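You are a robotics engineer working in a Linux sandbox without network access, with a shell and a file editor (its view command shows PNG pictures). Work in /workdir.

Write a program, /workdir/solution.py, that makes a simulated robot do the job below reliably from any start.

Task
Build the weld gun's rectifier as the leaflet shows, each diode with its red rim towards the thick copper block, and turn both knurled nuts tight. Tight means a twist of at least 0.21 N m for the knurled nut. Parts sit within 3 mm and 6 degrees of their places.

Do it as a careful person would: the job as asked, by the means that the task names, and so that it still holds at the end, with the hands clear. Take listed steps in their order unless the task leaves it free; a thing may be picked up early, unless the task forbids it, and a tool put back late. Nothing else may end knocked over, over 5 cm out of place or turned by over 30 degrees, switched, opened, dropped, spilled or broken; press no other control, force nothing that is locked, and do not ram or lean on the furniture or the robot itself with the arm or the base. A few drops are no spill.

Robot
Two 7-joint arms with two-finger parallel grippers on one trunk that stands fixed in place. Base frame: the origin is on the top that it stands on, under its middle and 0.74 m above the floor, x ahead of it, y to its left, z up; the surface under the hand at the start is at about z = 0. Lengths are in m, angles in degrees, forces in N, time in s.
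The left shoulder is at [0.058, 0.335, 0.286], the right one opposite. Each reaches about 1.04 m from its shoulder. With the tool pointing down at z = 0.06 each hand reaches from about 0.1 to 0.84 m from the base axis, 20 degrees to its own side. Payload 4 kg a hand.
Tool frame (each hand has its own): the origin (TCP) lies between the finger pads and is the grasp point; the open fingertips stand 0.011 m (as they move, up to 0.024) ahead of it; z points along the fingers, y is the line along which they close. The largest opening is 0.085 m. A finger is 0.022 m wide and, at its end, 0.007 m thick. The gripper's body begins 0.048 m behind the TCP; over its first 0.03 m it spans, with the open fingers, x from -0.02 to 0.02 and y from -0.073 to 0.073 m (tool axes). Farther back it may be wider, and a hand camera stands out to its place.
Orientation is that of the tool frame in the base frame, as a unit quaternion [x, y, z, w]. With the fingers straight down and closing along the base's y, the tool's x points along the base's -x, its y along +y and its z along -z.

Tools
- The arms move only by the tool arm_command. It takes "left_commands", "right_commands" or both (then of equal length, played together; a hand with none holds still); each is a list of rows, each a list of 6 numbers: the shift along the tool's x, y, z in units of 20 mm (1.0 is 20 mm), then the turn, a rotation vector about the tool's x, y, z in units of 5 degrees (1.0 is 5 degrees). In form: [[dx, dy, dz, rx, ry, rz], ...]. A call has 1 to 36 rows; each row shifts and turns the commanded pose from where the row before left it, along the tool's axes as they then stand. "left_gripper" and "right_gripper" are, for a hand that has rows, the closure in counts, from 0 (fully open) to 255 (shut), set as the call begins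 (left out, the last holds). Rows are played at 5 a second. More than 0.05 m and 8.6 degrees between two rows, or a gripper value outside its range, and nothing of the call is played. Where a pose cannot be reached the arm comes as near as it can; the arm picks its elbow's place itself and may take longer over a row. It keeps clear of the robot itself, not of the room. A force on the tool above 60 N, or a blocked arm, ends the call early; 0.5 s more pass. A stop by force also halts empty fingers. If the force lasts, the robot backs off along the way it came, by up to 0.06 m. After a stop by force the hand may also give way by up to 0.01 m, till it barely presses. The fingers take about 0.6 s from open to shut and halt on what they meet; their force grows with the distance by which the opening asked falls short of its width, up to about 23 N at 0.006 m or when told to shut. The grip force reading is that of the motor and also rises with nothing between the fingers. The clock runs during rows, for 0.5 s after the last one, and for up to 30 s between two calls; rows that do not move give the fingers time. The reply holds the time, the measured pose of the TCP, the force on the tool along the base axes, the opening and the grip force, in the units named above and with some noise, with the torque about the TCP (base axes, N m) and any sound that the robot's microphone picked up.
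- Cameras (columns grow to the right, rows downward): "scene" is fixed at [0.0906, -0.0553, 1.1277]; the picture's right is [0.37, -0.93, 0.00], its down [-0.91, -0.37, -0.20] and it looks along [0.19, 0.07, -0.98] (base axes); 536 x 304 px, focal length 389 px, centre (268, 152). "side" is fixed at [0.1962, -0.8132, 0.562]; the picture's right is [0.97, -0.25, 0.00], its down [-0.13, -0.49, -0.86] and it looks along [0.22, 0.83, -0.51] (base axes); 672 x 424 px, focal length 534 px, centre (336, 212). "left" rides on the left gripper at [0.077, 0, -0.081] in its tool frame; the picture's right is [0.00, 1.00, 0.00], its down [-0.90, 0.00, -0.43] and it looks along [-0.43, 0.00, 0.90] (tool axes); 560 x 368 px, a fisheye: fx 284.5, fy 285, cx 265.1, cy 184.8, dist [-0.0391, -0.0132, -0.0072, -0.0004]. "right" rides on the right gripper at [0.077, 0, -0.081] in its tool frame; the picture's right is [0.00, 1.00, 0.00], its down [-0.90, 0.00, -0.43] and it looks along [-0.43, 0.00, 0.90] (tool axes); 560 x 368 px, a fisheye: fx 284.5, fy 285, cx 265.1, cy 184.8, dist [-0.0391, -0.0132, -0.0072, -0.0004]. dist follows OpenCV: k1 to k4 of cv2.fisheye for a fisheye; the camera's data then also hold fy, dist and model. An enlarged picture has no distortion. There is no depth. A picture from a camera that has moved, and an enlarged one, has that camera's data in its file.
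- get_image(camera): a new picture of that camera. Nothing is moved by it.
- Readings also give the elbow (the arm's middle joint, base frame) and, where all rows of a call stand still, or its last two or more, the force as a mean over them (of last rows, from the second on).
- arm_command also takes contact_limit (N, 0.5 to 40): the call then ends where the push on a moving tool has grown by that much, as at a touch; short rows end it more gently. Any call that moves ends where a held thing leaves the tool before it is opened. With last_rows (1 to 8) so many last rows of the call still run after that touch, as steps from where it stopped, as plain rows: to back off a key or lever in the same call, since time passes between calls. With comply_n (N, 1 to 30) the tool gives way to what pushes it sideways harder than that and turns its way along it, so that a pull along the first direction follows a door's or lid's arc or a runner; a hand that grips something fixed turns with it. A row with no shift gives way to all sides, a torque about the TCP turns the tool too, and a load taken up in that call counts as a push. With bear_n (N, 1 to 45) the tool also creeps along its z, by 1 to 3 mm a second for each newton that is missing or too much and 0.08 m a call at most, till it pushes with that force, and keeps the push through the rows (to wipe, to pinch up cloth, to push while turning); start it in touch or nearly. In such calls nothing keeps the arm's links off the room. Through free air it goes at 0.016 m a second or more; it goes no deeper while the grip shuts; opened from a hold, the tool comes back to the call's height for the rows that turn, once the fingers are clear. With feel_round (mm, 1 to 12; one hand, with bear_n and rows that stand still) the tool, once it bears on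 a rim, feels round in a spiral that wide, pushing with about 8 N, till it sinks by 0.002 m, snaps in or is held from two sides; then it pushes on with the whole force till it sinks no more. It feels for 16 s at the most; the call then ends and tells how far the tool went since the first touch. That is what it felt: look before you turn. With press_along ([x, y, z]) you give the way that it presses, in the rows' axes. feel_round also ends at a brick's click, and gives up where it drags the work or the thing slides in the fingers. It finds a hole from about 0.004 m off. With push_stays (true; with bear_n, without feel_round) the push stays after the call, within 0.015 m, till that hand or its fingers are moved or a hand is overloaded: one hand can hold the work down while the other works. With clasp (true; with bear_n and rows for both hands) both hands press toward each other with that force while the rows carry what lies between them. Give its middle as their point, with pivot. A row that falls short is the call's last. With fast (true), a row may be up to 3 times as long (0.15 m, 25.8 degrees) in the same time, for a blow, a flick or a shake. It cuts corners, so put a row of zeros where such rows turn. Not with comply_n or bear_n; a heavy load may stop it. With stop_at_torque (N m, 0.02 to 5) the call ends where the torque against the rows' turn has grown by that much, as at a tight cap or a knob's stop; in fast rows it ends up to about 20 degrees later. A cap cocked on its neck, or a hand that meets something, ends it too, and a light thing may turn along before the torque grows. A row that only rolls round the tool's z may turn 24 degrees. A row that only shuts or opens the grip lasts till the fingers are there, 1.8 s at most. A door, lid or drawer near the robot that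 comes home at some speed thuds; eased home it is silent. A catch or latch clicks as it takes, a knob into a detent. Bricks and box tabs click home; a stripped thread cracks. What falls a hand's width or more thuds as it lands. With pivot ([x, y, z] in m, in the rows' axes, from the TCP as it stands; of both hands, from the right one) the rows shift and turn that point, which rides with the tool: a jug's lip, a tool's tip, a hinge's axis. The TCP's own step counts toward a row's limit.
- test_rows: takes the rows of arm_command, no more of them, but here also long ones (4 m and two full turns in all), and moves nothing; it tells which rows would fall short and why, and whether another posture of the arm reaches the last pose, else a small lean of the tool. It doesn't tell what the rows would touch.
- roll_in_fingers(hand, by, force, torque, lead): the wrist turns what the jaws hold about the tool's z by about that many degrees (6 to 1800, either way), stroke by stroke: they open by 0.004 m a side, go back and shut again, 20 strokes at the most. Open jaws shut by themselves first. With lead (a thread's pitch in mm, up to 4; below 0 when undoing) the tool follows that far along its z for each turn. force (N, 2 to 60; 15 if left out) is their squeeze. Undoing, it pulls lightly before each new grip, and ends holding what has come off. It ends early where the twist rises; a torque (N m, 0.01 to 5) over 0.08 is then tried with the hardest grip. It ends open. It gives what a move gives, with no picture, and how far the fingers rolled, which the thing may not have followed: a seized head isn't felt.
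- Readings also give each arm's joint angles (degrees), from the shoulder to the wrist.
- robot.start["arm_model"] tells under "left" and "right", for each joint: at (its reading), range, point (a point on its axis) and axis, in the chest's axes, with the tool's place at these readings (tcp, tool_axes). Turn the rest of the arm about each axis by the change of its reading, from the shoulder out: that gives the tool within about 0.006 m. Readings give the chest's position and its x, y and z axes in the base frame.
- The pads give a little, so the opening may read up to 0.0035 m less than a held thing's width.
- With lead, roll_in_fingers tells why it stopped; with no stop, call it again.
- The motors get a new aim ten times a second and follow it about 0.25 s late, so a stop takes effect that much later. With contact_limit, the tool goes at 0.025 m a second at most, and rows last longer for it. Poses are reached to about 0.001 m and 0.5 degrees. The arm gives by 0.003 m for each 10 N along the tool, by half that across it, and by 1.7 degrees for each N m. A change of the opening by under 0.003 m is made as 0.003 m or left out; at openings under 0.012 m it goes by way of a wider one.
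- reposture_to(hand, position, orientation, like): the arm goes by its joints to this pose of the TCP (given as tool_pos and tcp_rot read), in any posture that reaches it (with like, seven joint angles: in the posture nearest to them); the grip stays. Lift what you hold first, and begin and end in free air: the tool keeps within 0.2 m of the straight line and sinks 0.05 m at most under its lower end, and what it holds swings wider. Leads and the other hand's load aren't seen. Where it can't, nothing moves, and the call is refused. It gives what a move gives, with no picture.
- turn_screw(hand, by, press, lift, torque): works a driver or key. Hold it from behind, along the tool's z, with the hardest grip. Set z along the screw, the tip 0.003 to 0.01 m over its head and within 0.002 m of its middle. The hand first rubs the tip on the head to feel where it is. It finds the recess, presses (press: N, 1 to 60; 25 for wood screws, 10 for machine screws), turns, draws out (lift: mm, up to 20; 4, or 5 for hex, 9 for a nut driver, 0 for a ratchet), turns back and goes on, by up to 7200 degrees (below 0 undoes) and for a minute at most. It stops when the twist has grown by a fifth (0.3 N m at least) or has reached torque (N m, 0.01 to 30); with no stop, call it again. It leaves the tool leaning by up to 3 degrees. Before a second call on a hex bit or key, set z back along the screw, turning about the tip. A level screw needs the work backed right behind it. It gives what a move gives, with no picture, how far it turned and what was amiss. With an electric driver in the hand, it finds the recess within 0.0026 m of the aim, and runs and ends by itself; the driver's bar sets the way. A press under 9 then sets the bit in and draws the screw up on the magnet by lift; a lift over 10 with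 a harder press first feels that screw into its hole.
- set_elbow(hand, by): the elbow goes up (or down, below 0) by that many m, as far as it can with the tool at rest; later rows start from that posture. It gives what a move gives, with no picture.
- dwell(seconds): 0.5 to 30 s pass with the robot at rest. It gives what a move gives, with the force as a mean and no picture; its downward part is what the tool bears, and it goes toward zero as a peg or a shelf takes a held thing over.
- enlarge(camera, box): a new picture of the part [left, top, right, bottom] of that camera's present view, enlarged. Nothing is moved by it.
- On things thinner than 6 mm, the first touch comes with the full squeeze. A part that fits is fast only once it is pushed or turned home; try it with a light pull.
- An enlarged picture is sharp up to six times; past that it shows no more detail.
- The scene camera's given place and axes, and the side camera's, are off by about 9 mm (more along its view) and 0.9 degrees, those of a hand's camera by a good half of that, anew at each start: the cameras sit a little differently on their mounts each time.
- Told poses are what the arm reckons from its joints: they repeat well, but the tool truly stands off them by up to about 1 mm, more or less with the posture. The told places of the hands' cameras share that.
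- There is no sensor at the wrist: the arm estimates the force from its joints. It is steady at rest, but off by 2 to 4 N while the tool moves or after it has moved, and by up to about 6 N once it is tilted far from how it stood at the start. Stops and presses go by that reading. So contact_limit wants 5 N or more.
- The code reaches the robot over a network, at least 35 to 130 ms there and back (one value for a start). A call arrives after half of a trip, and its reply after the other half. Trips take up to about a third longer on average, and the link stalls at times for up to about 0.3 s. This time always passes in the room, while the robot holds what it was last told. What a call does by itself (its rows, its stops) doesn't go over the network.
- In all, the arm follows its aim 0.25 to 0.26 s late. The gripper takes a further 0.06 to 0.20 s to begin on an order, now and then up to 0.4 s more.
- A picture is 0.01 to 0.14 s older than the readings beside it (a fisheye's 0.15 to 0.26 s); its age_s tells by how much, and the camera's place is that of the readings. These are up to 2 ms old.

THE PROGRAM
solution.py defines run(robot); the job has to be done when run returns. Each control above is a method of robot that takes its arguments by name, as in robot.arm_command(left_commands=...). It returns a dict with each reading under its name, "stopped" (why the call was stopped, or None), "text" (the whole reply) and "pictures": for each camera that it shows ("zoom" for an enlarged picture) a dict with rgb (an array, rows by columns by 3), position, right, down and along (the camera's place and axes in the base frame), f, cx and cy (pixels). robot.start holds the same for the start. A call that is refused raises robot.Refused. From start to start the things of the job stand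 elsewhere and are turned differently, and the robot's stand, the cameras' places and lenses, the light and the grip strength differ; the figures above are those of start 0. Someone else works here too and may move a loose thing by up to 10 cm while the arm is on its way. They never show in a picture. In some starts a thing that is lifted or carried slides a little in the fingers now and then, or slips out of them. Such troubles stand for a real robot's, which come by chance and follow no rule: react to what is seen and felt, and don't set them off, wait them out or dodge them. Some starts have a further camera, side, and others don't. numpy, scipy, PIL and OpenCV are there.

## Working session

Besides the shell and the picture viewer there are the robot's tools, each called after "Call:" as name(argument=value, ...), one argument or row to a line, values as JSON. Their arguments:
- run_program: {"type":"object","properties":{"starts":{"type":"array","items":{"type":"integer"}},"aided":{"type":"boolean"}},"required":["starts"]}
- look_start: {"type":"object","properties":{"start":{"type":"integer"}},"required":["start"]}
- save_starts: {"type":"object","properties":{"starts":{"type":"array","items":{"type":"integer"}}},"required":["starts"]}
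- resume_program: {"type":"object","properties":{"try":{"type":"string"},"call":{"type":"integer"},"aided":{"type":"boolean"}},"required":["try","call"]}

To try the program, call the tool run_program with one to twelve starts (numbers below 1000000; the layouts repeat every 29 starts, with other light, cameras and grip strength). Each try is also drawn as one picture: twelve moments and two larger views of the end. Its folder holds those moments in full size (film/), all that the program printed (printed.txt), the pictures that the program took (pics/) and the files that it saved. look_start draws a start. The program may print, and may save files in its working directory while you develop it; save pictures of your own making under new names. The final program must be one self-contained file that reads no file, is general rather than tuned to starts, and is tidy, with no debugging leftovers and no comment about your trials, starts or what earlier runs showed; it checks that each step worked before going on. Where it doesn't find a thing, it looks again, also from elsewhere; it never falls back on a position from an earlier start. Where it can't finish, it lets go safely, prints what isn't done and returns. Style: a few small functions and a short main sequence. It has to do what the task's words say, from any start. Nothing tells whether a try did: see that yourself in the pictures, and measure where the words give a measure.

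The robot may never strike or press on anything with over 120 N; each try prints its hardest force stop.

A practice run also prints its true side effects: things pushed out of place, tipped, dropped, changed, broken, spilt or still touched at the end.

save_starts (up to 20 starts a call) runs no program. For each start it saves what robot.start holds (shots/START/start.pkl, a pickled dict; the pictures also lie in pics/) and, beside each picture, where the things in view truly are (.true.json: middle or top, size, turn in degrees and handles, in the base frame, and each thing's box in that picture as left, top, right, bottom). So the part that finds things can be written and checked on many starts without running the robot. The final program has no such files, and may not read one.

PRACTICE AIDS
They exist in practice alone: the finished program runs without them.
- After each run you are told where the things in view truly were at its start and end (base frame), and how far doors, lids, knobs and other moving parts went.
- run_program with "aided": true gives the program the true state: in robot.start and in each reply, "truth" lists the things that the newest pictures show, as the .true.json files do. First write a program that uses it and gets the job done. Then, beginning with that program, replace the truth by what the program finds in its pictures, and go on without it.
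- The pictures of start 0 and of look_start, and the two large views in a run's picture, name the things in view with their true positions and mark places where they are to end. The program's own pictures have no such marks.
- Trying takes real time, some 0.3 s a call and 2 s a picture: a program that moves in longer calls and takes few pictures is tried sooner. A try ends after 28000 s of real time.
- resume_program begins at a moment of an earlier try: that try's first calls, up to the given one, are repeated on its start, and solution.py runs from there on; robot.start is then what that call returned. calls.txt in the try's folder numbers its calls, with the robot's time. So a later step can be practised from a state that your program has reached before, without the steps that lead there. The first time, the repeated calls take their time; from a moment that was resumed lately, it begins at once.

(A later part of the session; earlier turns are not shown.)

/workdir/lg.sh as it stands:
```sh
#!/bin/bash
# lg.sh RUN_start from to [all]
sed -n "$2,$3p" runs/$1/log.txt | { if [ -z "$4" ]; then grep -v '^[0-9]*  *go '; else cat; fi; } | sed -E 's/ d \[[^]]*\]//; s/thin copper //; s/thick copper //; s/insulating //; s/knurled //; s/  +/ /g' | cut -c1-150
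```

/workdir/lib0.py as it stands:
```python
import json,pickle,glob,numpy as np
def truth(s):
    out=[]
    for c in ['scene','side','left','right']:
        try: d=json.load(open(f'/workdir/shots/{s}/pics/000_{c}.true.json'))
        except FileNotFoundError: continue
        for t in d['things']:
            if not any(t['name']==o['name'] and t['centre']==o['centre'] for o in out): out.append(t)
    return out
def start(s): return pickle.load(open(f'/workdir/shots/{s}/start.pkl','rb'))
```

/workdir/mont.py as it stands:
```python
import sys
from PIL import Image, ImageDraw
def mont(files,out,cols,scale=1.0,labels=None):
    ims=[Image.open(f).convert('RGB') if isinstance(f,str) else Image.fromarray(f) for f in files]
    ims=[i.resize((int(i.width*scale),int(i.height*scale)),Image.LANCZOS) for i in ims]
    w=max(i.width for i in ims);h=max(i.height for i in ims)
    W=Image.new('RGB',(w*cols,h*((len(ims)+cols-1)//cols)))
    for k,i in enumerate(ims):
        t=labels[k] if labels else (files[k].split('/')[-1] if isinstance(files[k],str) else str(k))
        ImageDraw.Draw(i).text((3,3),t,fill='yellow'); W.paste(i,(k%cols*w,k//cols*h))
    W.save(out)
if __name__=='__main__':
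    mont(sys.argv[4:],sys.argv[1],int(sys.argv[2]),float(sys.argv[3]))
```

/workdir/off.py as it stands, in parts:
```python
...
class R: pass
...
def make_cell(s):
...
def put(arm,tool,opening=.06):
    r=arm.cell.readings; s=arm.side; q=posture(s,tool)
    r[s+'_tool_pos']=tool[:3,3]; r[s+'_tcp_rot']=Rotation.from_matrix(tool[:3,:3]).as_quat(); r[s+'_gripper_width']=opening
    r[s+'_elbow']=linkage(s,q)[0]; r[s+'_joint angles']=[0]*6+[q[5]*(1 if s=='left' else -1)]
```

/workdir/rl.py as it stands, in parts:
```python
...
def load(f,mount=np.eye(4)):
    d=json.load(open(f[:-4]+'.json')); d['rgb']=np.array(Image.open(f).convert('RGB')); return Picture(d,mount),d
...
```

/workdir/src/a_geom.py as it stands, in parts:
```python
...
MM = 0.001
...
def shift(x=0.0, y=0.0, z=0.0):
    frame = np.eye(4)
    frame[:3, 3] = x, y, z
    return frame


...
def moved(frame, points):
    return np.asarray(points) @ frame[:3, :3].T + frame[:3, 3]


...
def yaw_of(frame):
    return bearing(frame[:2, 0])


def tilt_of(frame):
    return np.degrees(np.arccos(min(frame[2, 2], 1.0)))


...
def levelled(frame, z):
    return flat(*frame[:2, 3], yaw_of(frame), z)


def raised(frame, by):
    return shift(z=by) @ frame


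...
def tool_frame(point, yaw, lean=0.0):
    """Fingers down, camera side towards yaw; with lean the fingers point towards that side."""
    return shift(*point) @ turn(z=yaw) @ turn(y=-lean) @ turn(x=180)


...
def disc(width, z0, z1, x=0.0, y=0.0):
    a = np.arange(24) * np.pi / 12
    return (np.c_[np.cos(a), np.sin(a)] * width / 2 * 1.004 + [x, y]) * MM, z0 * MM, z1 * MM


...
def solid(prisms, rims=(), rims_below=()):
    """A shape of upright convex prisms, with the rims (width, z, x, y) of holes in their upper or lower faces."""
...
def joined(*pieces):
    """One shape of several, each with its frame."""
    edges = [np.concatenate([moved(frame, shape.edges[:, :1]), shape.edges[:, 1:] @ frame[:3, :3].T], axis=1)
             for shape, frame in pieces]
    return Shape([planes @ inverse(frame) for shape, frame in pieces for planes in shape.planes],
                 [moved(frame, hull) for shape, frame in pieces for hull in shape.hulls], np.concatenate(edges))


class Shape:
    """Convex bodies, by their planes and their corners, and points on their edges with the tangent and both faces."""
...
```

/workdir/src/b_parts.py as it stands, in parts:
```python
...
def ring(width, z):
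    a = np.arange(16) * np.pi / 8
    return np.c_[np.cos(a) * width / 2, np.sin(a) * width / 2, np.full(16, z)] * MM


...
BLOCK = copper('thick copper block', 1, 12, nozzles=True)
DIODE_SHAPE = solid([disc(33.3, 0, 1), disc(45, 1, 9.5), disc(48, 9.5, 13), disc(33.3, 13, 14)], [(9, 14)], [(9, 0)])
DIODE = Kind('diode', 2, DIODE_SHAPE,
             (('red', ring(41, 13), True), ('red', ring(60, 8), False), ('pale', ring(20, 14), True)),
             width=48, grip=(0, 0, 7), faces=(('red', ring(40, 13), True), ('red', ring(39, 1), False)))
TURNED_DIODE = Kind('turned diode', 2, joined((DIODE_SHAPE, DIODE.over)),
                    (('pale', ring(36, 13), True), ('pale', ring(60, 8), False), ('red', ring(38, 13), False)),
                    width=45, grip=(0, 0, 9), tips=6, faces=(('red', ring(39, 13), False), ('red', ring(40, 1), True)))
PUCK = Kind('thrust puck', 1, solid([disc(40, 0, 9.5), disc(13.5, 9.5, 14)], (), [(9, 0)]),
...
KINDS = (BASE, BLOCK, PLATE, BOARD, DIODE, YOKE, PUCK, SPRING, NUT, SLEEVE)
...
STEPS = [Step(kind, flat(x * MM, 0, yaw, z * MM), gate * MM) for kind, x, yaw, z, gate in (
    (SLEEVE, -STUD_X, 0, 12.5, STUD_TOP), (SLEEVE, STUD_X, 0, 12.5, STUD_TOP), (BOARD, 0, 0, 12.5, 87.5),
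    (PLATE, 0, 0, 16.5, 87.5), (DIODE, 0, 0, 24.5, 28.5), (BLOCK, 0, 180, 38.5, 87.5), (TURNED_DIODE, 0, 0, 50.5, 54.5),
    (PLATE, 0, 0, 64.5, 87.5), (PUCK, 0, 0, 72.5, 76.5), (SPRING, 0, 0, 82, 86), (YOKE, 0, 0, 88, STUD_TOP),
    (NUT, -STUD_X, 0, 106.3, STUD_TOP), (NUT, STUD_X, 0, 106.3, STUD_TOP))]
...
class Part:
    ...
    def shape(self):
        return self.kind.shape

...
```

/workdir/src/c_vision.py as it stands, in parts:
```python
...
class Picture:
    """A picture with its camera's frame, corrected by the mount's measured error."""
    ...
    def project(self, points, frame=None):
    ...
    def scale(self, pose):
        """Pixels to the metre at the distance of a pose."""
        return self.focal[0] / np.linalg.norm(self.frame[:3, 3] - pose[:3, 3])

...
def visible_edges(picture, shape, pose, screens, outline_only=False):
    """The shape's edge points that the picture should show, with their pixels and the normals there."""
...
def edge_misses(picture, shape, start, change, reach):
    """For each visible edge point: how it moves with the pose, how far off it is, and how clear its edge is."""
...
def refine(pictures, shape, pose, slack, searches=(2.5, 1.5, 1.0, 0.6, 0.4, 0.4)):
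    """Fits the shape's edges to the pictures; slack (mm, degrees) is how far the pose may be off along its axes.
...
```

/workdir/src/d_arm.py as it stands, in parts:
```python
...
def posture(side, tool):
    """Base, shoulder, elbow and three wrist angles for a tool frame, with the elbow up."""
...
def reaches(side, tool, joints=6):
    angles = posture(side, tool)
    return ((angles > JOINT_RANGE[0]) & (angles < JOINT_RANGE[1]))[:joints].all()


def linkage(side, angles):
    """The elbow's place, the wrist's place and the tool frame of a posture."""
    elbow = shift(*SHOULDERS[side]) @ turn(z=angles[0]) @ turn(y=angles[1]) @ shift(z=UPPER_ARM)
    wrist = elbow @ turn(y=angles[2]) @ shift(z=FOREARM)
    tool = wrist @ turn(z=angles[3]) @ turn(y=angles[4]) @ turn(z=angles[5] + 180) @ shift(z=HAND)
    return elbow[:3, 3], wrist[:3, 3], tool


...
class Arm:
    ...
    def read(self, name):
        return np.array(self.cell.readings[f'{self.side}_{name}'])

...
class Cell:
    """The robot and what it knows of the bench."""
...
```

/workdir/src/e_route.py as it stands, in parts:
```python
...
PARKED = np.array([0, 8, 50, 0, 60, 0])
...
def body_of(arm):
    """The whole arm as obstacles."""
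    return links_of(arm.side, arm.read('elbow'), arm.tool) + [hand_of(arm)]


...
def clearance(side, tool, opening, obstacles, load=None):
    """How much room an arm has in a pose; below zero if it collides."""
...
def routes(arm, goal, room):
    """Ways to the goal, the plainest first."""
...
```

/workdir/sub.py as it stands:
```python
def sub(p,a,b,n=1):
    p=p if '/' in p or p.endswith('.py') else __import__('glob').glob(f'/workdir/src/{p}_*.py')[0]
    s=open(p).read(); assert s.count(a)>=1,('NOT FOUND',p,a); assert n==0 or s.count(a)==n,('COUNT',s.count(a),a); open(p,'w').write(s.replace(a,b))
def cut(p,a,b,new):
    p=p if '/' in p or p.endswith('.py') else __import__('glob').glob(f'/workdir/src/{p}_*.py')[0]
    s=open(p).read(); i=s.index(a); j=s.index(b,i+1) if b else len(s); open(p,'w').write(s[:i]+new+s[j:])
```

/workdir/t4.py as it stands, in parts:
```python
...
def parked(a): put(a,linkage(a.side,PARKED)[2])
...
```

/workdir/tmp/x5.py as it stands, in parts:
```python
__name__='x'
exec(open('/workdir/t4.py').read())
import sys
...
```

View /workdir/tmp/m.png

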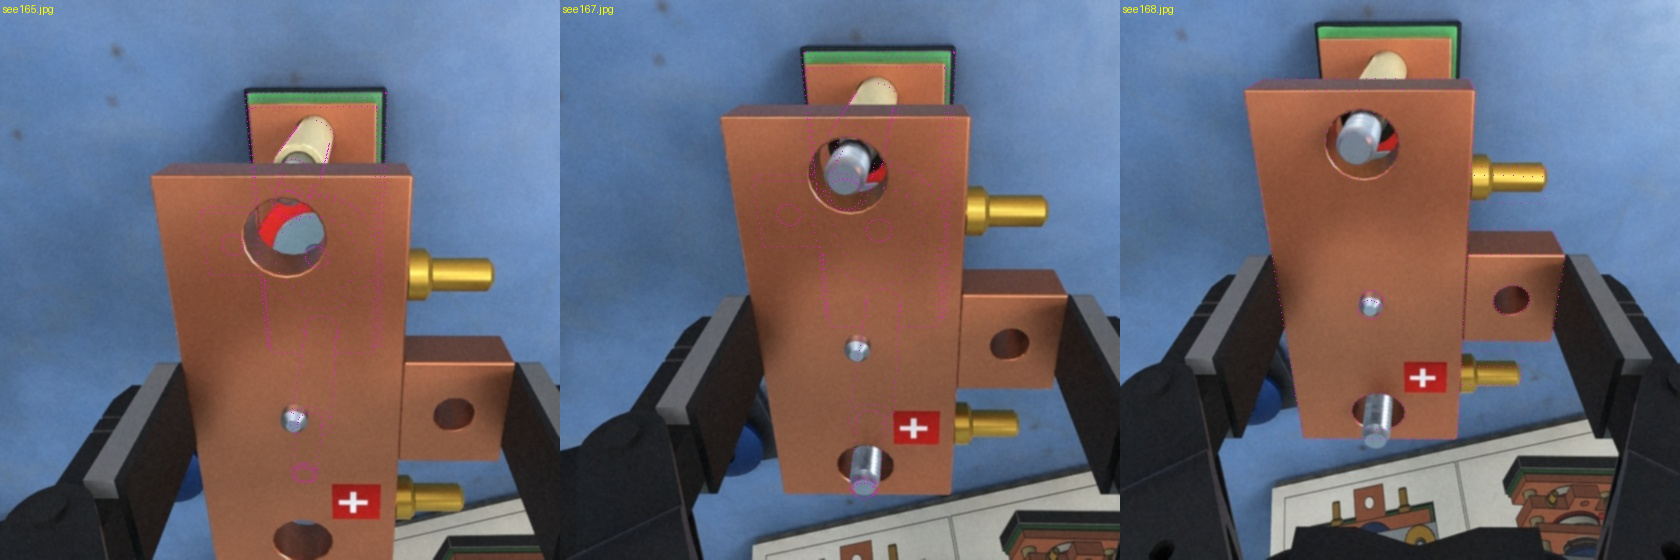

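```bash
cd /workdir && ./lg.sh 017_start106 535 543 all | cut -c1-120;  ./lg.sh 017_start106 562 570 all; echo; ./lg.sh 017_start103 125 165 | cut -c1-110; echo; ./lg.sh 017_start103 250 335 | cut -c1-130
```

```text
1836 see r diode (105.6 -13.9 29.6 y-29.9 t0.3) score 0.86 #210
1836 ASIDE 65 (360.0 80.0 0.0 y-60.0 t0.0) (359.7 79.2 25.3 y-60.0 t67.8) 
1844 go r (359.7 79.2 55.3 y-60.0 t67.8) elbow 0.11 [ 92 86 50 45 2 102 -122] 
1849 low r (373.1 58.5 26.3 y120.8 t64.6) [-2.7 2.9 5.5] 
1854 PICK turned diode left (360.0 80.0 27.3 y45.0 t0.0) lean 0 0.010 
1864 TROUBLE the right hand did not get there: None 
1870 go r (278.0 18.5 240.0 y140.8 t0.0) elbow 0.00 [60 18 2 98 0 64 84] 
1870 see r tie plate (318.2 -14.4 0.1 y164.9 t0.0) score 0.64 #211
1870 PICK turned diode left (360.0 80.0 27.3 y45.0 t0.0) lean 0 0.010 
1939 go l (371.9 348.5 180.0 y-141.9 t0.0) elbow 0.06 [-36 14 -38 120 12 49 132] 
1939 INSPECT plate [412. 380. 10.] 0.233 (402.8 403.4 28.1 y23.4 t75.0) #222
1949 go l (3.5 176.4 270.0 y-14.6 t0.0) elbow 0.08 [ 75 -21 -22 128 -8 72 -78] 
1954 go l (-107.8 159.7 180.0 y-134.6 t0.0) elbow 0.02 [ 98 4 -37 131 3 47 -3] 
1959 go l (-108.3 231.8 180.0 y135.4 t0.0) elbow 0.02 [109 -5 -37 137 -4 47 82] 
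1959 INSPECT plate [-72. 196. 10.] 0.072 (-88.4 196.3 179.5 y-130.5 t84.7) #223
1959 INSPECT plate [-68. 252. 10.] 0 None #224
1959 TROUBLE the plate was not found 
1959 TROUBLE the tie plate is not where it was 

214 low r (16.3 138.1 15.5 y95.6 t0.2) [-0.5 0.9 1.2] 
214 see r sleeve (16.5 138.9 16.3 y95.6 t4.0) score 0.84 #70
214 seat sleeve False 3.802 (16.5 138.9 16.3 y95.6 t4.0) [-0.5 0.9 1.2] 
218 see r sleeve (16.6 138.2 115.8 y95.7 t4.4) score 0.68 #71
218 see r tie plate (56.0 152.8 1.8 y20.4 t0.0) score 0.87 #72
224 see r sleeve (16.4 138.7 105.3 y95.6 t0.1) score 0.72 #73
231 low r (16.3 139.4 15.5 y95.3 t0.2) [-0.2 0.9 1.3] 
231 see r sleeve (16.8 136.6 15.8 y95.3 t3.0) score 0.96 #74
231 seat sleeve True 3.268 (16.8 136.6 15.8 y95.3 t3.0) [-0.2 0.9 1.3] 
236 see r sleeve (16.6 142.0 116.5 y95.2 t3.3) score 0.64 #75
236 see r tie plate (55.8 151.5 1.6 y21.3 t0.0) score 0.85 #76
243 see r sleeve (16.3 134.5 114.3 y96.2 t0.4) score 0.68 #77
243 seat sleeve True 101.768 (16.3 134.5 114.3 y96.2 t0.4) [-0.4 0.2 1.3] 
244 see r sleeve (16.0 134.4 116.6 y96.2 t0.3) score 0.69 #78
244 see r tie plate (55.7 151.6 1.9 y21.2 t0.0) score 0.85 #79
251 see r sleeve (15.4 136.7 114.3 y96.2 t0.1) score 0.66 #80
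251 seat sleeve True 101.841 (15.4 136.7 114.3 y96.2 t0.1) [-0.3 0.8 -0.3] 
252 see r sleeve (15.1 136.0 116.5 y96.2 t0.2) score 0.66 #81
252 see r tie plate (55.7 151.4 1.7 y21.3 t0.0) score 0.85 #82
256 see r sleeve (17.9 136.8 114.2 y96.2 t0.3) score 0.69 #83
256 seat sleeve True 101.734 (17.9 136.8 114.2 y96.2 t0.3) [-0.7 0.8 0.5] 
257 see r sleeve (18.0 136.8 117.5 y96.7 t0.4) score 0.68 #84
257 see r tie plate (55.9 151.6 1.7 y21.3 t0.0) score 0.84 #85
264 see r sleeve (15.7 137.6 114.3 y96.2 t0.3) score 0.66 #86
264 seat sleeve True 101.750 (15.7 137.6 114.3 y96.2 t0.3) [-0.6 1.1 -0.4] 
266 see r sleeve (15.4 137.4 116.5 y96.2 t0.3) score 0.68 #87
266 see r tie plate (55.5 151.5 1.8 y21.3 t0.0) score 0.83 #88
269 see r sleeve (17.8 130.3 113.8 y96.2 t4.9) score 0.70 #89
269 seat sleeve False 101.310 (17.8 130.3 113.8 y96.2 t4.9) [-0.7 0.9 -0.1] 
271 see r sleeve (17.6 130.0 116.7 y96.2 t3.3) score 0.71 #90
271 see r tie plate (55.9 151.6 1.8 y21.3 t0.0) score 0.82 #91
278 see r sleeve (16.9 137.0 111.8 y96.3 t0.4) score 0.79 #92
278 seat sleeve True 99.284 (16.9 137.0 111.8 y96.3 t0.4) [-0.6 0.3 0. ] 
280 see r sleeve (17.0 138.1 116.8 y96.2 t0.5) score 0.78 #93
280 see r tie plate (56.0 151.4 1.7 y21.2 t0.0) score 0.84 #94
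286 see r sleeve (15.7 136.1 105.9 y96.2 t0.5) score 0.79 #95
294 low r (15.5 134.6 15.1 y96.2 t0.2) [-1.4 1.1 0.9] 
294 see r sleeve (15.9 134.8 15.7 y96.2 t3.3) score 0.88 #96
294 seat sleeve True 3.169 (15.9 134.8 15.7 y96.2 t3.3) [-1.4 1.1 0.9] 
298 TROUBLE the sleeve does not go down to its place 
300 ASIDE 0 (400.0 0.0 0.0 y45.0 t0.0) (401.3 -0.1 65.5 y45.2 t1.4) 

574 see r board (429.2 249.3 14.5 y90.1 t0.0) score 0.93 #149
576 see r board (429.0 249.1 14.3 y90.1 t0.0) score 0.92 #150
588 grip r board 52.000 (429.5 248.1 34.6 y90.2 t0.4) [-0.7 -0.8 3.8] 
589 see r board (428.1 249.0 34.6 y90.5 t0.2) score 0.91 #151
591 TROUBLE the right hand did not get there: stopped in row 4 (right hand): the held thing left the tool; the commanded pose is n
628 INSPECT board [392. 224. 10.] 0.865 (393.4 247.4 8.7 y89.6 t19.3) #152
638 see l tie plate (56.6 150.6 -0.0 y24.3 t0.0) score 0.58 #153
638 SLIDE board right (387.0 247.6 27.1 y118.2 t19.3) (326.4 212.6 30.1 y70.6 t19.3) (0, 0, 2) (30, 210) 
661 see r board (393.2 246.6 9.2 y89.3 t18.7) score 0.97 #154
663 see r board (394.2 246.2 6.6 y85.5 t18.8) score 0.11 #155
663 TROUBLE the board is not where it was 
697 INSPECT board [308. 232. 10.] 0.919 (296.4 252.1 -0.1 y-93.6 t0.2) #156
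713 see l tie plate (57.1 149.7 -0.2 y24.0 t0.0) score 0.70 #157
713 PICK board right (296.4 252.1 21.5 y86.4 t0.0) lean 0 0.004 
734 see r board (296.3 251.0 0.4 y86.5 t0.0) score 0.95 #158
736 see r board (296.3 250.9 0.3 y86.5 t0.0) score 0.94 #159
744 touch True (296.6 250.7 17.1 y86.4 t0.2) [-0.9 0.4 1.3] 
747 grip r board 52.000 (296.6 251.1 20.7 y86.4 t0.2) [-1.3 0.3 6.6] 
748 see r board (295.4 250.4 20.2 y86.6 t0.1) score 0.92 #160
753 TROUBLE the right hand did not get there: stopped in row 19 (right hand): the held thing left the tool; the commanded pose is 
782 INSPECT board [ 57.08 149.48 50. ] 0.353 (57.1 148.2 15.0 y24.0 t2.9) #161
806 INSPECT board [108. 88. 10.] 0.963 (127.3 97.5 1.2 y9.6 t0.4) #162
818 see r tie plate (57.7 149.8 0.0 y24.5 t0.0) score 0.61 #163
818 PICK board right (127.3 97.5 21.5 y9.6 t0.0) lean 0 0.003 
827 see r board (127.0 97.7 0.3 y9.5 t0.0) score 0.92 #164
828 see r board (125.8 97.1 -0.2 y9.5 t0.0) score 0.71 #165
838 touch True (126.1 97.7 17.2 y9.8 t0.0) [-0.1 0.6 0.9] 
841 grip r board 52.000 (126.2 97.2 20.9 y9.6 t0.0) [-0.1 0.5 3. ] 
842 see r board (126.8 96.5 20.6 y9.7 t0.2) score 0.91 #166
846 see r board (58.7 151.0 124.9 y23.9 t0.4) score 0.98 #167
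846 see r tie plate (57.0 149.3 -0.0 y24.1 t0.0) score 0.71 #168
852 see r board (57.0 149.3 92.2 y23.9 t0.2) score 0.96 #169
852 see r tie plate (56.8 149.5 0.4 y23.9 t0.0) score 0.60 #170
860 see r board (57.3 149.9 81.7 y23.9 t0.2) score 0.97 #171
866 low r (57.0 150.1 14.9 y23.9 t0.1) [-0.7 0.8 0.2] 
866 see r board (56.5 149.8 14.6 y23.6 t0.1) score 0.96 #172
866 seat board True 2.073 (56.5 149.8 14.6 y23.6 t0.1) [-0.7 0.8 0.2] 
871 see r board (56.5 149.5 14.3 y23.9 t0.3) score 0.91 #173
871 PICK plate right (281.0 -87.7 17.6 y131.7 t0.0) lean 0 0.010 
878 see r plate (292.0 -82.5 0.3 y131.5 t0.0) score 0.83 #174
880 see r plate (292.3 -82.8 0.2 y131.5 t0.0) score 0.68 #175
889 grip r plate 72.000 (283.0 -90.6 18.4 y131.2 t0.2) [-0.7 2.1 0.2] 
891 see r plate (290.5 -83.1 31.5 y131.3 t0.3) score 0.92 #176
898 see r plate (56.1 147.2 124.4 y24.2 t0.1) score 0.86 #177
898 see r tie plate (57.0 148.9 0.0 y24.3 t0.0) score 0.74 #178
903 see r plate (57.3 149.1 92.7 y24.2 t0.1) score 0.82 #179
903 see r tie plate (56.9 149.5 0.4 y23.9 t0.0) score 0.66 #180
911 see r plate (57.1 149.3 81.3 y23.6 t0.0) score 0.74 #181
917 low r (56.5 149.5 18.3 y23.6 t0.1) [-0.5 0.4 -2.5] 
917 see r plate (56.7 149.2 18.4 y23.7 t0.3) score 0.78 #182
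917 seat plate True 1.865 (56.7 149.2 18.4 y23.7 t0.3) [-0.5 0.4 -2.5] 
922 see r plate (55.8 148.9 16.5 y23.5 t0.4) score 0.00 #183
922 TROUBLE the plate does not sit in its place 
949 INSPECT plate [ 55.79 148.89 50. ] 0.216 (70.0 131.9 56.5 y21.5 t86.7) #184
```

```bash
cd /workdir && ./lg.sh 017_start103 112 125 | cut -c1-110; python3 mont.py tmp/m.png 4 0.75 runs/017_start103/see067.jpg runs/017_start103/see070.jpg runs/017_start103/see071.jpg runs/017_start103/see073.jpg runs/017_start103/see075.jpg runs/017_start103/see077.jpg runs/017_start103/see089.jpg runs/017_start103/see154.jpg
```

```text
174 see r sleeve (234.2 218.0 56.3 y75.0 t0.3) score 0.73 #60
180 see r sleeve (13.6 140.4 125.3 y96.1 t0.2) score 0.72 #61
180 see r tie plate (55.8 151.4 0.1 y21.2 t0.0) score 0.72 #62
184 see r sleeve (17.4 136.3 115.9 y96.1 t0.2) score 0.73 #63
184 see r tie plate (56.1 151.6 1.8 y21.1 t0.0) score 0.86 #64
189 see r sleeve (16.6 136.0 104.8 y96.1 t0.3) score 0.70 #65
197 low r (16.4 136.8 14.8 y96.1 t0.2) [-1.2 0.7 1.1] 
197 see r sleeve (16.4 137.7 15.8 y96.1 t4.0) score 0.87 #66
197 seat sleeve False 3.255 (16.4 137.7 15.8 y96.1 t4.0) [-1.2 0.7 1.1] 
202 see r sleeve (16.0 137.8 118.0 y96.1 t0.5) score 0.67 #67
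202 see r tie plate (56.0 152.1 1.7 y20.8 t0.0) score 0.86 #68
206 see r sleeve (17.1 136.7 104.7 y95.6 t0.2) score 0.69 #69
214 low r (16.3 138.1 15.5 y95.6 t0.2) [-0.5 0.9 1.2] 
```

View /workdir/tmp/m.png

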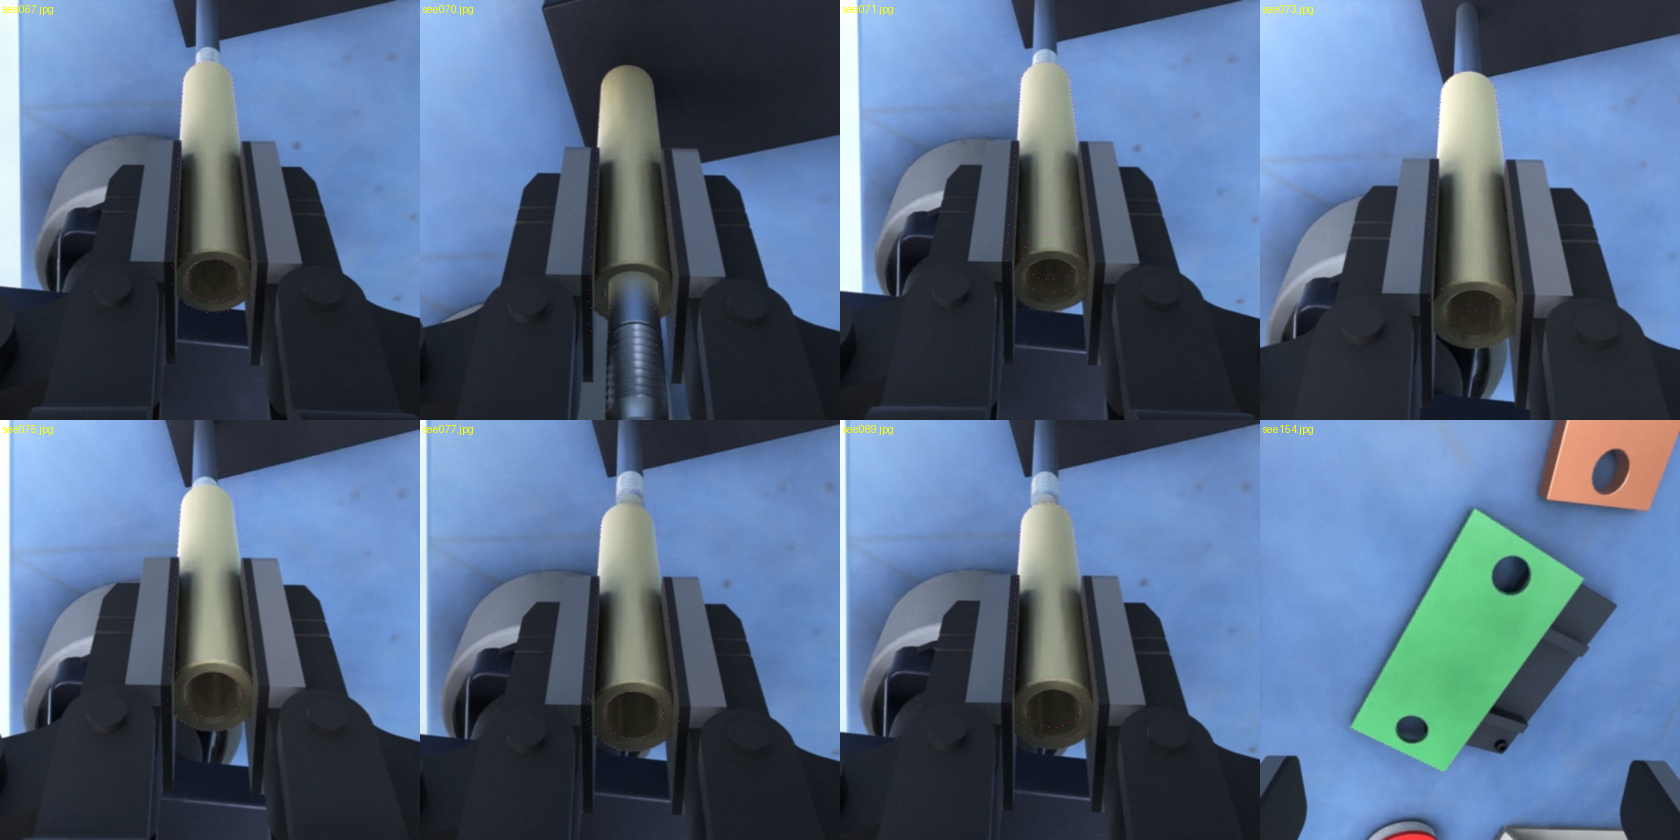

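```bash
cd /workdir && ./lg.sh 017_start0 305 352 all | cut -c1-130; python3 mont.py tmp/m.png 3 0.8 $(sed -n 316,328p runs/017_start0/log.txt | grep -o '#[0-9]*' | tr -d '#' | awk '{printf "runs/017_start0/see%03d.jpg ",$1}' | cut -d' ' -f1-2)
```

```text
934 see r block (231.9 70.6 39.9 y-119.4 t0.6) score 0.69 #126
934 seat block True 1.373 (231.9 70.6 39.9 y-119.4 t0.6) [ 0. -0.1 -4.8] 
938 see r block (232.2 70.5 39.1 y-119.3 t0.4) score 0.62 #127
938 PICK diode right (186.9 229.6 24.3 y-15.0 t47.0) lean -47 0.002 
952 go r (243.4 214.4 78.9 y-15.0 t47.0) elbow 0.02 [ 54 64 8 63 -48 84 -45] 
952 see r diode (182.1 230.9 -0.1 y-15.0 t0.0) score 0.65 #128
953 see r diode (182.3 230.7 -0.1 y-15.0 t0.0) score 0.68 #129
962 grip r diode 46.400 (189.4 229.1 24.9 y-15.0 t47.0) [ 2.4 -0.3 2. ] 
964 see r diode (182.1 230.5 29.5 y-15.0 t0.3) score 0.80 #130
964 ASIDE 65 (400.0 40.0 0.0 y-60.0 t0.0) (400.9 39.2 23.5 y-59.9 t68.4) 
971 go r (400.9 39.2 53.5 y-59.9 t68.4) elbow 0.16 [ 93 88 60 55 -4 92 -116] 
976 low r (412.8 17.5 26.5 y120.0 t64.7) [-2.1 1.7 4.1] 
980 PICK turned diode right (400.0 40.0 27.3 y45.0 t0.0) lean 0 0.010 
989 go r (400.0 40.0 107.3 y45.0 t0.0) elbow 0.04 [ 57 39 15 92 -12 52 7] 
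989 see r turned diode (405.0 30.8 0.0 y45.0 t0.0) score 0.77 #131
991 see r turned diode (405.0 30.9 -0.0 y45.0 t0.0) score 0.00 #132
991 TROUBLE the turned diode is not where it was 
996 go r (440.3 67.7 290.0 y46.3 t0.0) elbow 0.03 [54 34 16 62 -9 84 6] 
1001 go r (431.8 52.5 180.0 y161.1 t0.0) elbow 0.03 [ 40 37 -10 79 7 65 110] 
1006 go r (472.3 29.3 187.2 y41.1 t20.0) elbow 0.04 [ 54 27 19 100 -17 36 15] 
1014 go r (463.5 -12.2 180.0 y-108.9 t0.0) elbow 0.05 [ 51 35 21 84 -13 64 -137] 
1014 INSPECT turned diode [480. 36. 10.] 0.710 (485.3 32.2 0.5 y143.3 t3.8) #133
1026 go r (185.0 91.2 240.0 y156.8 t0.0) elbow 0.06 [ 53 24 -29 92 12 67 72] 
1026 see r tie plate (231.9 70.5 -0.0 y61.1 t0.0) score 0.69 #134
1026 PICK turned diode right (483.6 32.9 28.4 y50.7 t3.8) lean 0 0.009 
1034 go r (478.8 35.1 108.2 y50.7 t3.8) elbow 0.00 [45 43 3 81 2 54 7] 
1034 see r turned diode (484.8 32.5 -0.9 y50.7 t2.6) score 0.74 #135
1036 see r turned diode (485.0 32.6 0.1 y50.7 t2.0) score 0.83 #136
1042 grip r turned diode 44.400 (483.9 32.9 28.5 y50.7 t2.3) [0.8 0.9 0.8] 
1044 see r turned diode (485.1 32.7 30.2 y50.7 t2.8) score 0.83 #137
1050 go r (231.9 70.7 153.2 y61.0 t0.9) elbow 0.01 [ 66 28 -1 101 0 52 -6] 
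1050 see r turned diode (232.0 71.1 126.4 y60.7 t3.4) score 0.77 #138
1050 see r tie plate (231.6 70.9 0.0 y61.1 t0.0) score 0.70 #139
1050 see r block (232.0 70.8 39.2 y-119.3 t0.0) score 0.63 #140
1058 see r turned diode (232.7 71.2 59.3 y61.0 t0.3) score 0.78 #141
1058 see r tie plate (231.6 71.1 1.1 y61.1 t0.0) score 0.67 #142
1066 see r turned diode (232.7 71.4 51.9 y61.1 t3.6) score 0.81 #143
1066 see r turned diode (232.6 71.4 51.8 y61.1 t3.5) score 0.82 #144
1066 seat turned diode False 1.313 (232.6 71.4 51.8 y61.1 t3.5) [-0.1 -0.4 6.3] 
1068 see r turned diode (232.8 71.5 57.2 y60.9 t3.2) score 0.81 #145
1068 see r tie plate (231.9 71.1 1.0 y61.0 t0.0) score 0.69 #146
1076 see r turned diode (232.0 71.2 52.4 y61.0 t3.5) score 0.76 #147
1076 seat turned diode True 1.853 (232.0 71.2 52.4 y61.0 t3.5) [-0.1 0.9 1.7] 
1077 see r turned diode (231.5 70.9 61.0 y61.0 t3.5) score 0.79 #148
1077 see r tie plate (231.7 70.9 0.8 y61.0 t0.0) score 0.62 #149
1084 see r turned diode (232.9 71.9 51.8 y61.0 t3.5) score 0.84 #150
1084 seat turned diode False 1.349 (232.9 71.9 51.8 y61.0 t3.5) [0.2 1.3 1.2] 
1085 see r turned diode (232.0 71.6 60.3 y61.0 t2.9) score 0.82 #151
```

View /workdir/tmp/m.png

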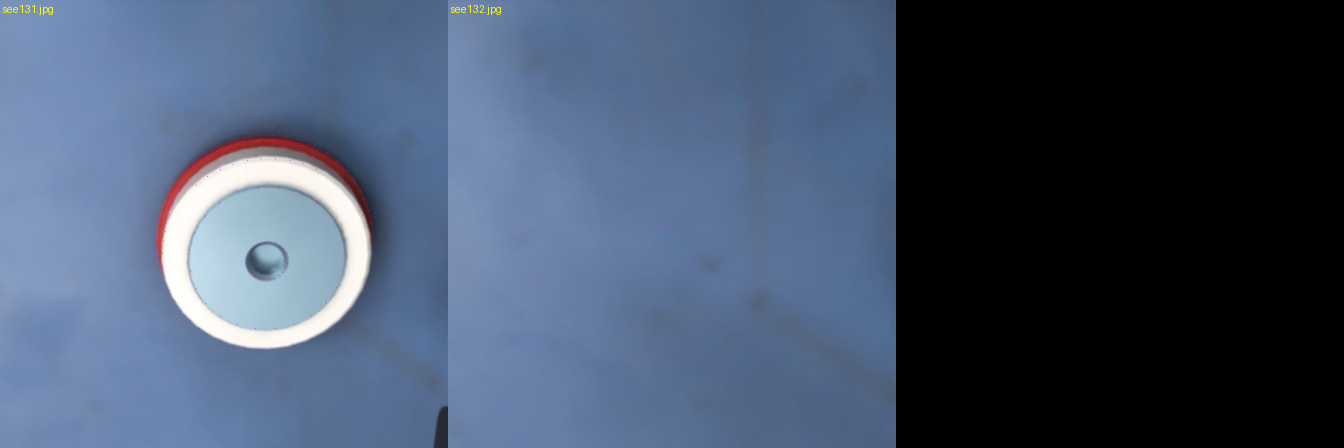

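```bash
cd /workdir && cat > ins.py <<'E'
exec(open('/workdir/off.py').read())
import pickle,re,time,sys
from mont import mont
ALLK={k.name:k for k in (*KINDS,TURNED_DIODE)}
def load_insp(f):
    d=pickle.load(open(f,'rb')); un=lambda L:[(Shape(*s),fr) for s,fr in L]
    pics=[]
    for v in d['pics']:
        p=Picture.__new__(Picture); vars(p).update(v); p.smooth=p.smooth.astype(np.float32); p.screens=un(p.screens); pics.append(p)
    r=R(); r.start=start(0); c=Cell(r); c.fixed=un(d['fixed'])
    c.parts=[Part(ALLK[n],pose,None if i is None else STEPS[i]) for n,pose,i in d['parts']]
    c.stands=un(d.get('stands',[]))
    return c,pics,ALLK[d['kind']],d['point'],d['pose']
def fmt(x): return 'None' if x is None else '(%.1f %.1f %.1f y%.0f t%.1f)' % (*x[:3, 3] * 1000, yaw_of(x), tilt_of(x))
def overlay(pics,shape,pose,out,h=500,crop=None):
    ims=[]
    for p in pics:
        im=p.smooth.clip(0,255).astype(np.uint8).copy(); k=1
        if crop:
            c=p.project(moved(pose,shape.middle)); r=int(crop*p.scale(pose)); k=h/(2*r)
            M=np.array([[k,0,-(c[0]-r)*k],[0,k,-(c[1]-r)*k]]); im=cv2.warpAffine(im,M,(h,h),flags=cv2.INTER_CUBIC); f=lambda u:u*k+M[:,2]
        else:
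            k=h/im.shape[0]; im=cv2.resize(im,(int(im.shape[1]*k),h)); f=lambda u:(u+.5)*k-.5
        if pose is not None:
            for u in visible_edges(p,shape,pose,p.screens)[1]: cv2.circle(im,tuple(int(x+.5) for x in f(u)),1,(255,0,255),-1)
        ims.append(im)
    cv2.imwrite(out,np.hstack(ims)[...,::-1])
E
cat > tmp/y1.py <<'E'
exec(open('/workdir/ins.py').read())
c,pics,kind,point,pose=load_insp('runs/017_start0/insp133.pkl')
pose=levelled(pose,0); pose,s=refine(pics,kind.shape,pose,(3,3,.3,0,0,0)); print(fmt(pose),s)
overlay(pics,kind.shape,pose,'tmp/a.png',560,.032)
c,pics,kind,point,pose=load_insp('runs/017_start106/insp148.pkl')
pose=levelled(pose,0); pose,s=refine(pics,kind.shape,pose,(3,3,.3,0,0,0)); print(fmt(pose),s)
overlay(pics,kind.shape,pose,'tmp/b.png',560,.032)
cv2.imwrite('tmp/m.png',np.vstack([cv2.imread('tmp/a.png'),cv2.imread('tmp/b.png')]))
E
python3 tmp/y1.py
```

```text
(484.7 32.4 0.1 y143 t0.0) 0.6742738589211619
(308.8 365.1 0.0 y122 t0.0) 0.8161764705882353
```

View /workdir/tmp/m.png

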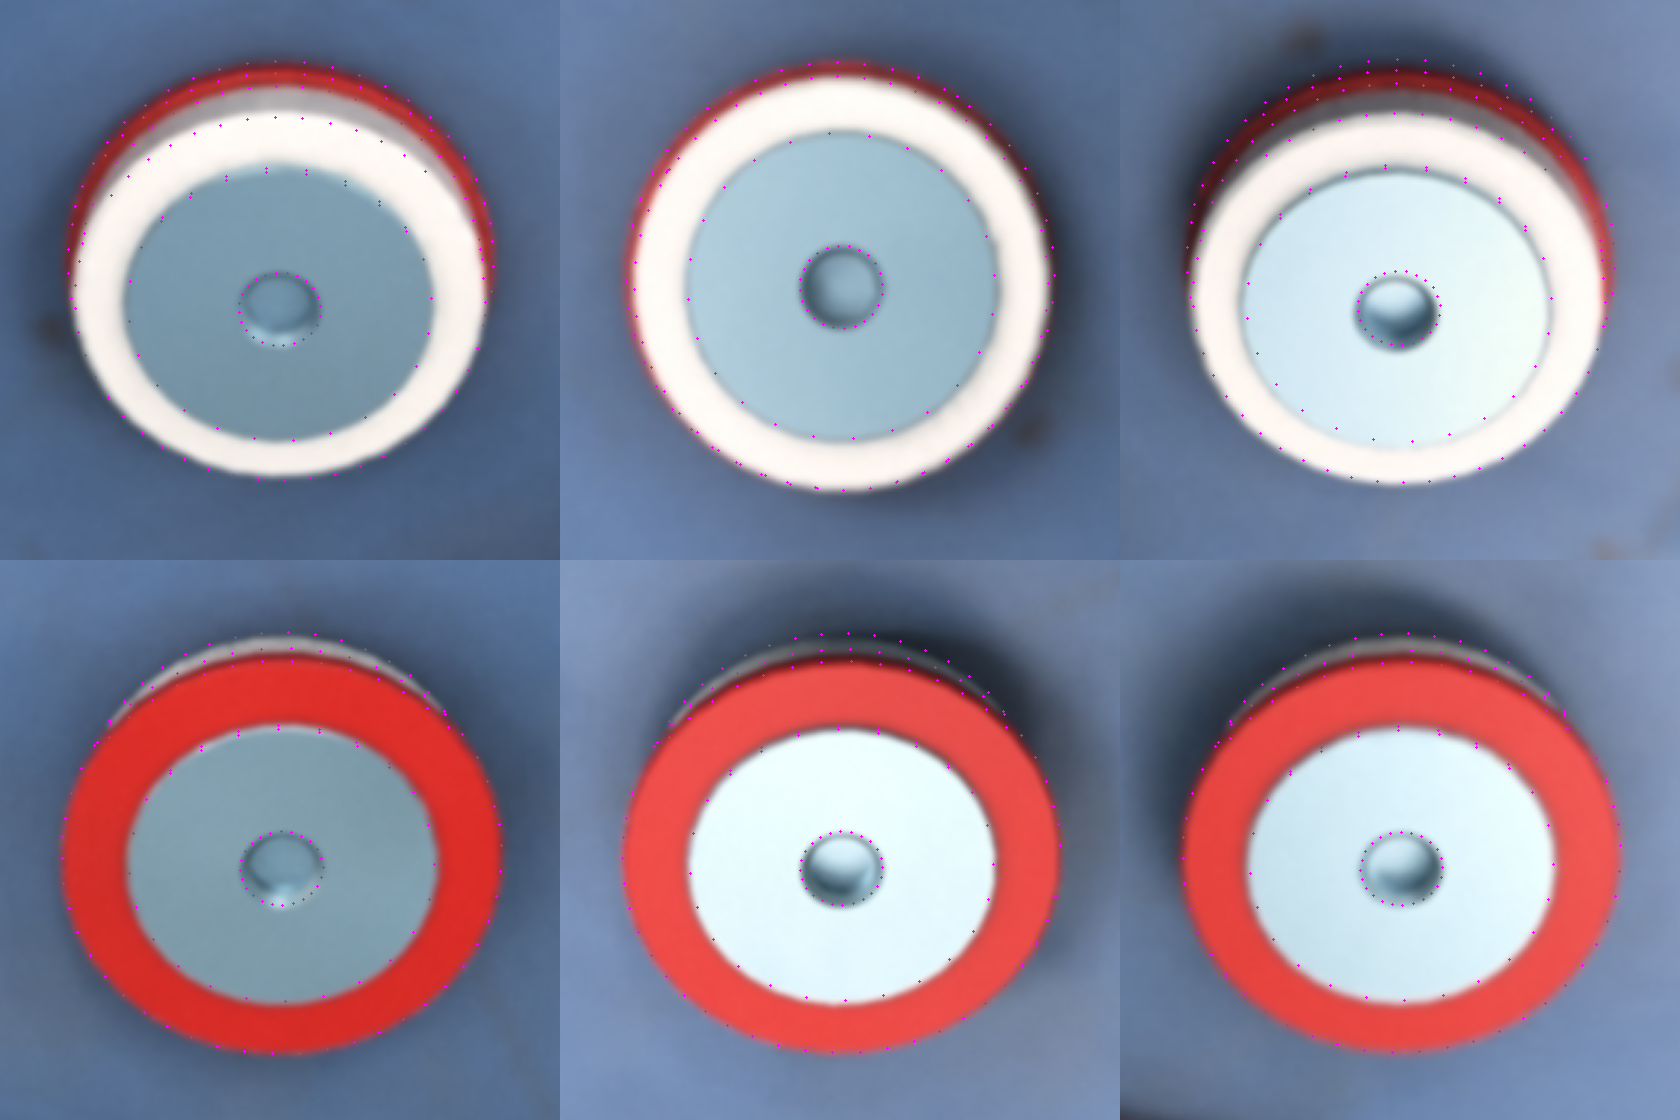

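```bash
cd /workdir && cat > tmp/y2.py <<'E'
exec(open('/workdir/ins.py').read())
data=[]
for f in ('runs/017_start0/insp133.pkl','runs/017_start106/insp148.pkl','runs/017_start108/insp248.pkl'):
    c,pics,kind,point,pose=load_insp(f); data+=[(p,kind,levelled(pose,0 if pose[2,3]<.005 else .0165)) for p in pics]
def rate(v,show=False):
    fd,z0,bd,r0,r1,rd=v
    sh=solid([disc(fd,0,z0),disc(bd,z0,r0),disc(rd,r0,r1),disc(fd,r1,14)],[(9,14)],[(9,0)]); shs={DIODE:sh,TURNED_DIODE:joined((sh,DIODE.over))}
    tot=[];tl=[]
    for p,k,pose in data:
        q,s=refine([p],shs[k],pose,(2,2,1,0,0,0),(1.5,1,.6,.4,.4))
        t=edge_misses(p,shs[k],q,np.zeros(6),.6*MM); tot.append(np.mean(np.exp(-(t[:,6]/.25e-3)**2)*t[:,7].clip(0,.5)*2))
        if show: tl.append(tilt_of(refine([p],shs[k],q,(3,3,1.5,2,2,0))[0]))
    if show: print(np.round(v,2),np.round(tot,2),np.round(tl,1))
    return np.mean(tot)
v=np.array([33.3,1,45,9.5,13,48.]); best=rate(v,True)
for step in (.5,.25):
  for it in range(2):
    for i in range(6):
        for sgn in (1,-1):
            while True:
                w=v.copy(); w[i]+=sgn*step; r=rate(w)
                if r>best: v,best=w,r
                else: break
  rate(v,True)
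E
time python3 tmp/y2.py
```

```text
[33.3  1.  45.   9.5 13.  48. ] [0.38 0.64 0.44 0.5  0.62 0.62 0.52 0.57 0.69] [0.9 0.6 1.2 0.9 0.9 0.6 0.6 0.5 0.3]
[33.8  2.5 45.  10.  13.  48. ] [0.55 0.62 0.58 0.72 0.72 0.73 0.74 0.73 0.71] [0.4 0.5 0.8 0.5 0.4 0.2 0.1 0.2 0.2]
[33.8   2.25 45.   10.25 13.   48.  ] [0.55 0.63 0.54 0.74 0.71 0.74 0.74 0.73 0.71] [0.4 0.2 0.5 0.3 0.3 0.3 0.1 0.2 0.2]
real	0m10.502s
user	0m10.416s
sys	0m0.090s
```

```bash
cd /workdir && python3 - <<'E'
from sub import *
sub('b',"DIODE_SHAPE = solid([disc(33.3, 0, 1), disc(45, 1, 9.5), disc(48, 9.5, 13), disc(33.3, 13, 14)], [(9, 14)], [(9, 0)])",
"DIODE_SHAPE = solid([disc(33.8, 0, 2.3), disc(45, 2.3, 10.2), disc(48, 10.2, 13), disc(33.8, 13, 14)],\n                    [(9, 14)], [(9, 0)])")
sub('b',"('red', ring(39, 1), False)","('red', ring(39, 2), False)")
sub('b',"(('pale', ring(36, 13), True), ('pale', ring(60, 8), False), ('red', ring(38, 13), False))","(('pale', ring(39, 12), True), ('pale', ring(60, 8), False), ('red', ring(39, 12), False))")
sub('b',"faces=(('red', ring(39, 13), False), ('red', ring(40, 1), True))","faces=(('red', ring(39, 12), False), ('red', ring(40, 1), True))")
E
cat > tmp/y3.py <<'E'
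__name__='x'
exec(open('/workdir/t4.py').read())
def show(s,side,tool,op,prep=None):
    c=make_cell(s)
    for a in c.arms: parked(a)
    a=[a for a in c.arms if a.side==side][0]; put(a,tool,op); goal=linkage(side,PARKED)[2]
    obstacles = a.cell.obstacles() + body_of(a.other)
    room=lambda tool: clearance(a.side, tool, a.opening, obstacles, None)
    print('start',posture(side,tool).round(),room(tool),reaches(side,tool))
    for fr in list(routes(a,goal,room))[:8]:
        rs=[room(f) for f in fr]; i=np.argmin(rs); print('   ',len(fr),i,round(min(rs),4),fr[i][:3,3],posture(a.side,fr[i]).round())
show(106%29,'left',tool_frame([-.1083,.2318,.18],135.4),.062)
t=tool_frame([.3643,.0187,.047],-44.3,68)@shift(z=-.06); show(102%29,'right',t,.085); show(102%29,'right',raised(t@shift(z=-.04),.07),.085)
t=tool_frame([.3597,.0792,.025],-60,68)@shift(z=-.06); show(106%29,'right',t,.059)
E
python3 tmp/y3.py
```

```text
start [-150.   -5.  138.    0.   47.   75.] 0.05 True
    40 8 -0.0181 [-0.074 -0.004  0.279] [-112.   -1.  116.   -0.   50.   56.]
    40 8 -0.0176 [-0.087  0.038  0.317] [-117.   -7.  113.   -0.   60.   58.]
    42 11 -0.0156 [-0.081  0.05   0.377] [-117.  -10.  104.   -0.   72.   58.]
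    43 15 -0.0097 [-0.036  0.007  0.453] [-107.   -9.   91.    0.   81.   53.]
    51 11 -0.0101 [0.055 0.228 0.293] [-57. -27. 129. -11.  84. 122.]
    53 10 0.0177 [0.036 0.202 0.278] [-75. -23. 130. -11.  77. 112.]
    56 8 0.0431 [0.001 0.185 0.252] [-96. -18. 132.  -9.  67. 102.]
    52 11 0.0179 [0.042 0.201 0.327] [-72. -24. 122. -11.  87. 112.]
start [ 84.  70.  72. -47.  94. 151.] -0.00870912075574426 True
    28 3 -0.0106 [0.324 0.058 0.165] [ 84.  60.  74. -47.  99. 145.]
    29 5 -0.0165 [0.324 0.058 0.235] [ 84.  53.  73. -48. 104. 139.]
    30 7 -0.022 [0.324 0.058 0.305] [ 84.  48.  70. -50. 110. 133.]
    31 0 -0.006 [0.324 0.054 0.097] [ 84.  66.  74. -47.  95. 150.]
    44 4 -0.0106 [0.324 0.058 0.165] [ 84.  60.  74. -47.  99. 145.]
    45 4 -0.0106 [0.324 0.058 0.165] [ 84.  60.  74. -47.  99. 145.]
    45 4 -0.0106 [0.324 0.058 0.165] [ 84.  60.  74. -47.  99. 145.]
    47 4 -0.0106 [0.324 0.058 0.165] [ 84.  60.  74. -47.  99. 145.]
start [ 87.  63.  67. -46. 103. 144.] -0.04621572753498278 True
    26 0 -0.0471 [0.298 0.083 0.165] [ 87.  62.  67. -46. 103. 143.]
    27 2 -0.0523 [0.298 0.083 0.235] [ 87.  56.  66. -47. 108. 138.]
    28 1 -0.0476 [0.298 0.08  0.205] [ 87.  58.  68. -46. 106. 141.]
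    29 0 -0.0393 [0.297 0.072 0.182] [ 87.  59.  70. -46. 103. 144.]
    43 0 -0.0471 [0.298 0.083 0.165] [ 87.  62.  67. -46. 103. 143.]
    43 0 -0.0471 [0.298 0.083 0.165] [ 87.  62.  67. -46. 103. 143.]
    43 0 -0.0471 [0.298 0.083 0.165] [ 87.  62.  67. -46. 103. 143.]
    45 0 -0.0471 [0.298 0.083 0.165] [ 87.  62.  67. -46. 103. 143.]
start [ 80.  93.  16. -46. 123. 133.] -0.005934632148080481 False
    30 0 0.0037 [0.329 0.114 0.071] [ 80.  85.  30. -43. 119. 138.]
    32 0 0.0036 [0.329 0.114 0.071] [ 80.  85.  30. -43. 119. 138.]
    34 0 0.0041 [0.329 0.112 0.071] [ 80.  85.  31. -43. 118. 139.]
    37 0 0.0033 [0.329 0.11  0.069] [ 80.  84.  32. -43. 118. 139.]
    46 0 0.0037 [0.329 0.114 0.071] [ 80.  85.  30. -43. 119. 138.]
    46 0 0.0037 [0.329 0.114 0.071] [ 80.  85.  30. -43. 119. 138.]
    46 0 0.0037 [0.329 0.114 0.071] [ 80.  85.  30. -43. 119. 138.]
    48 0 0.0037 [0.329 0.114 0.071] [ 80.  85.  30. -43. 119. 138.]
```

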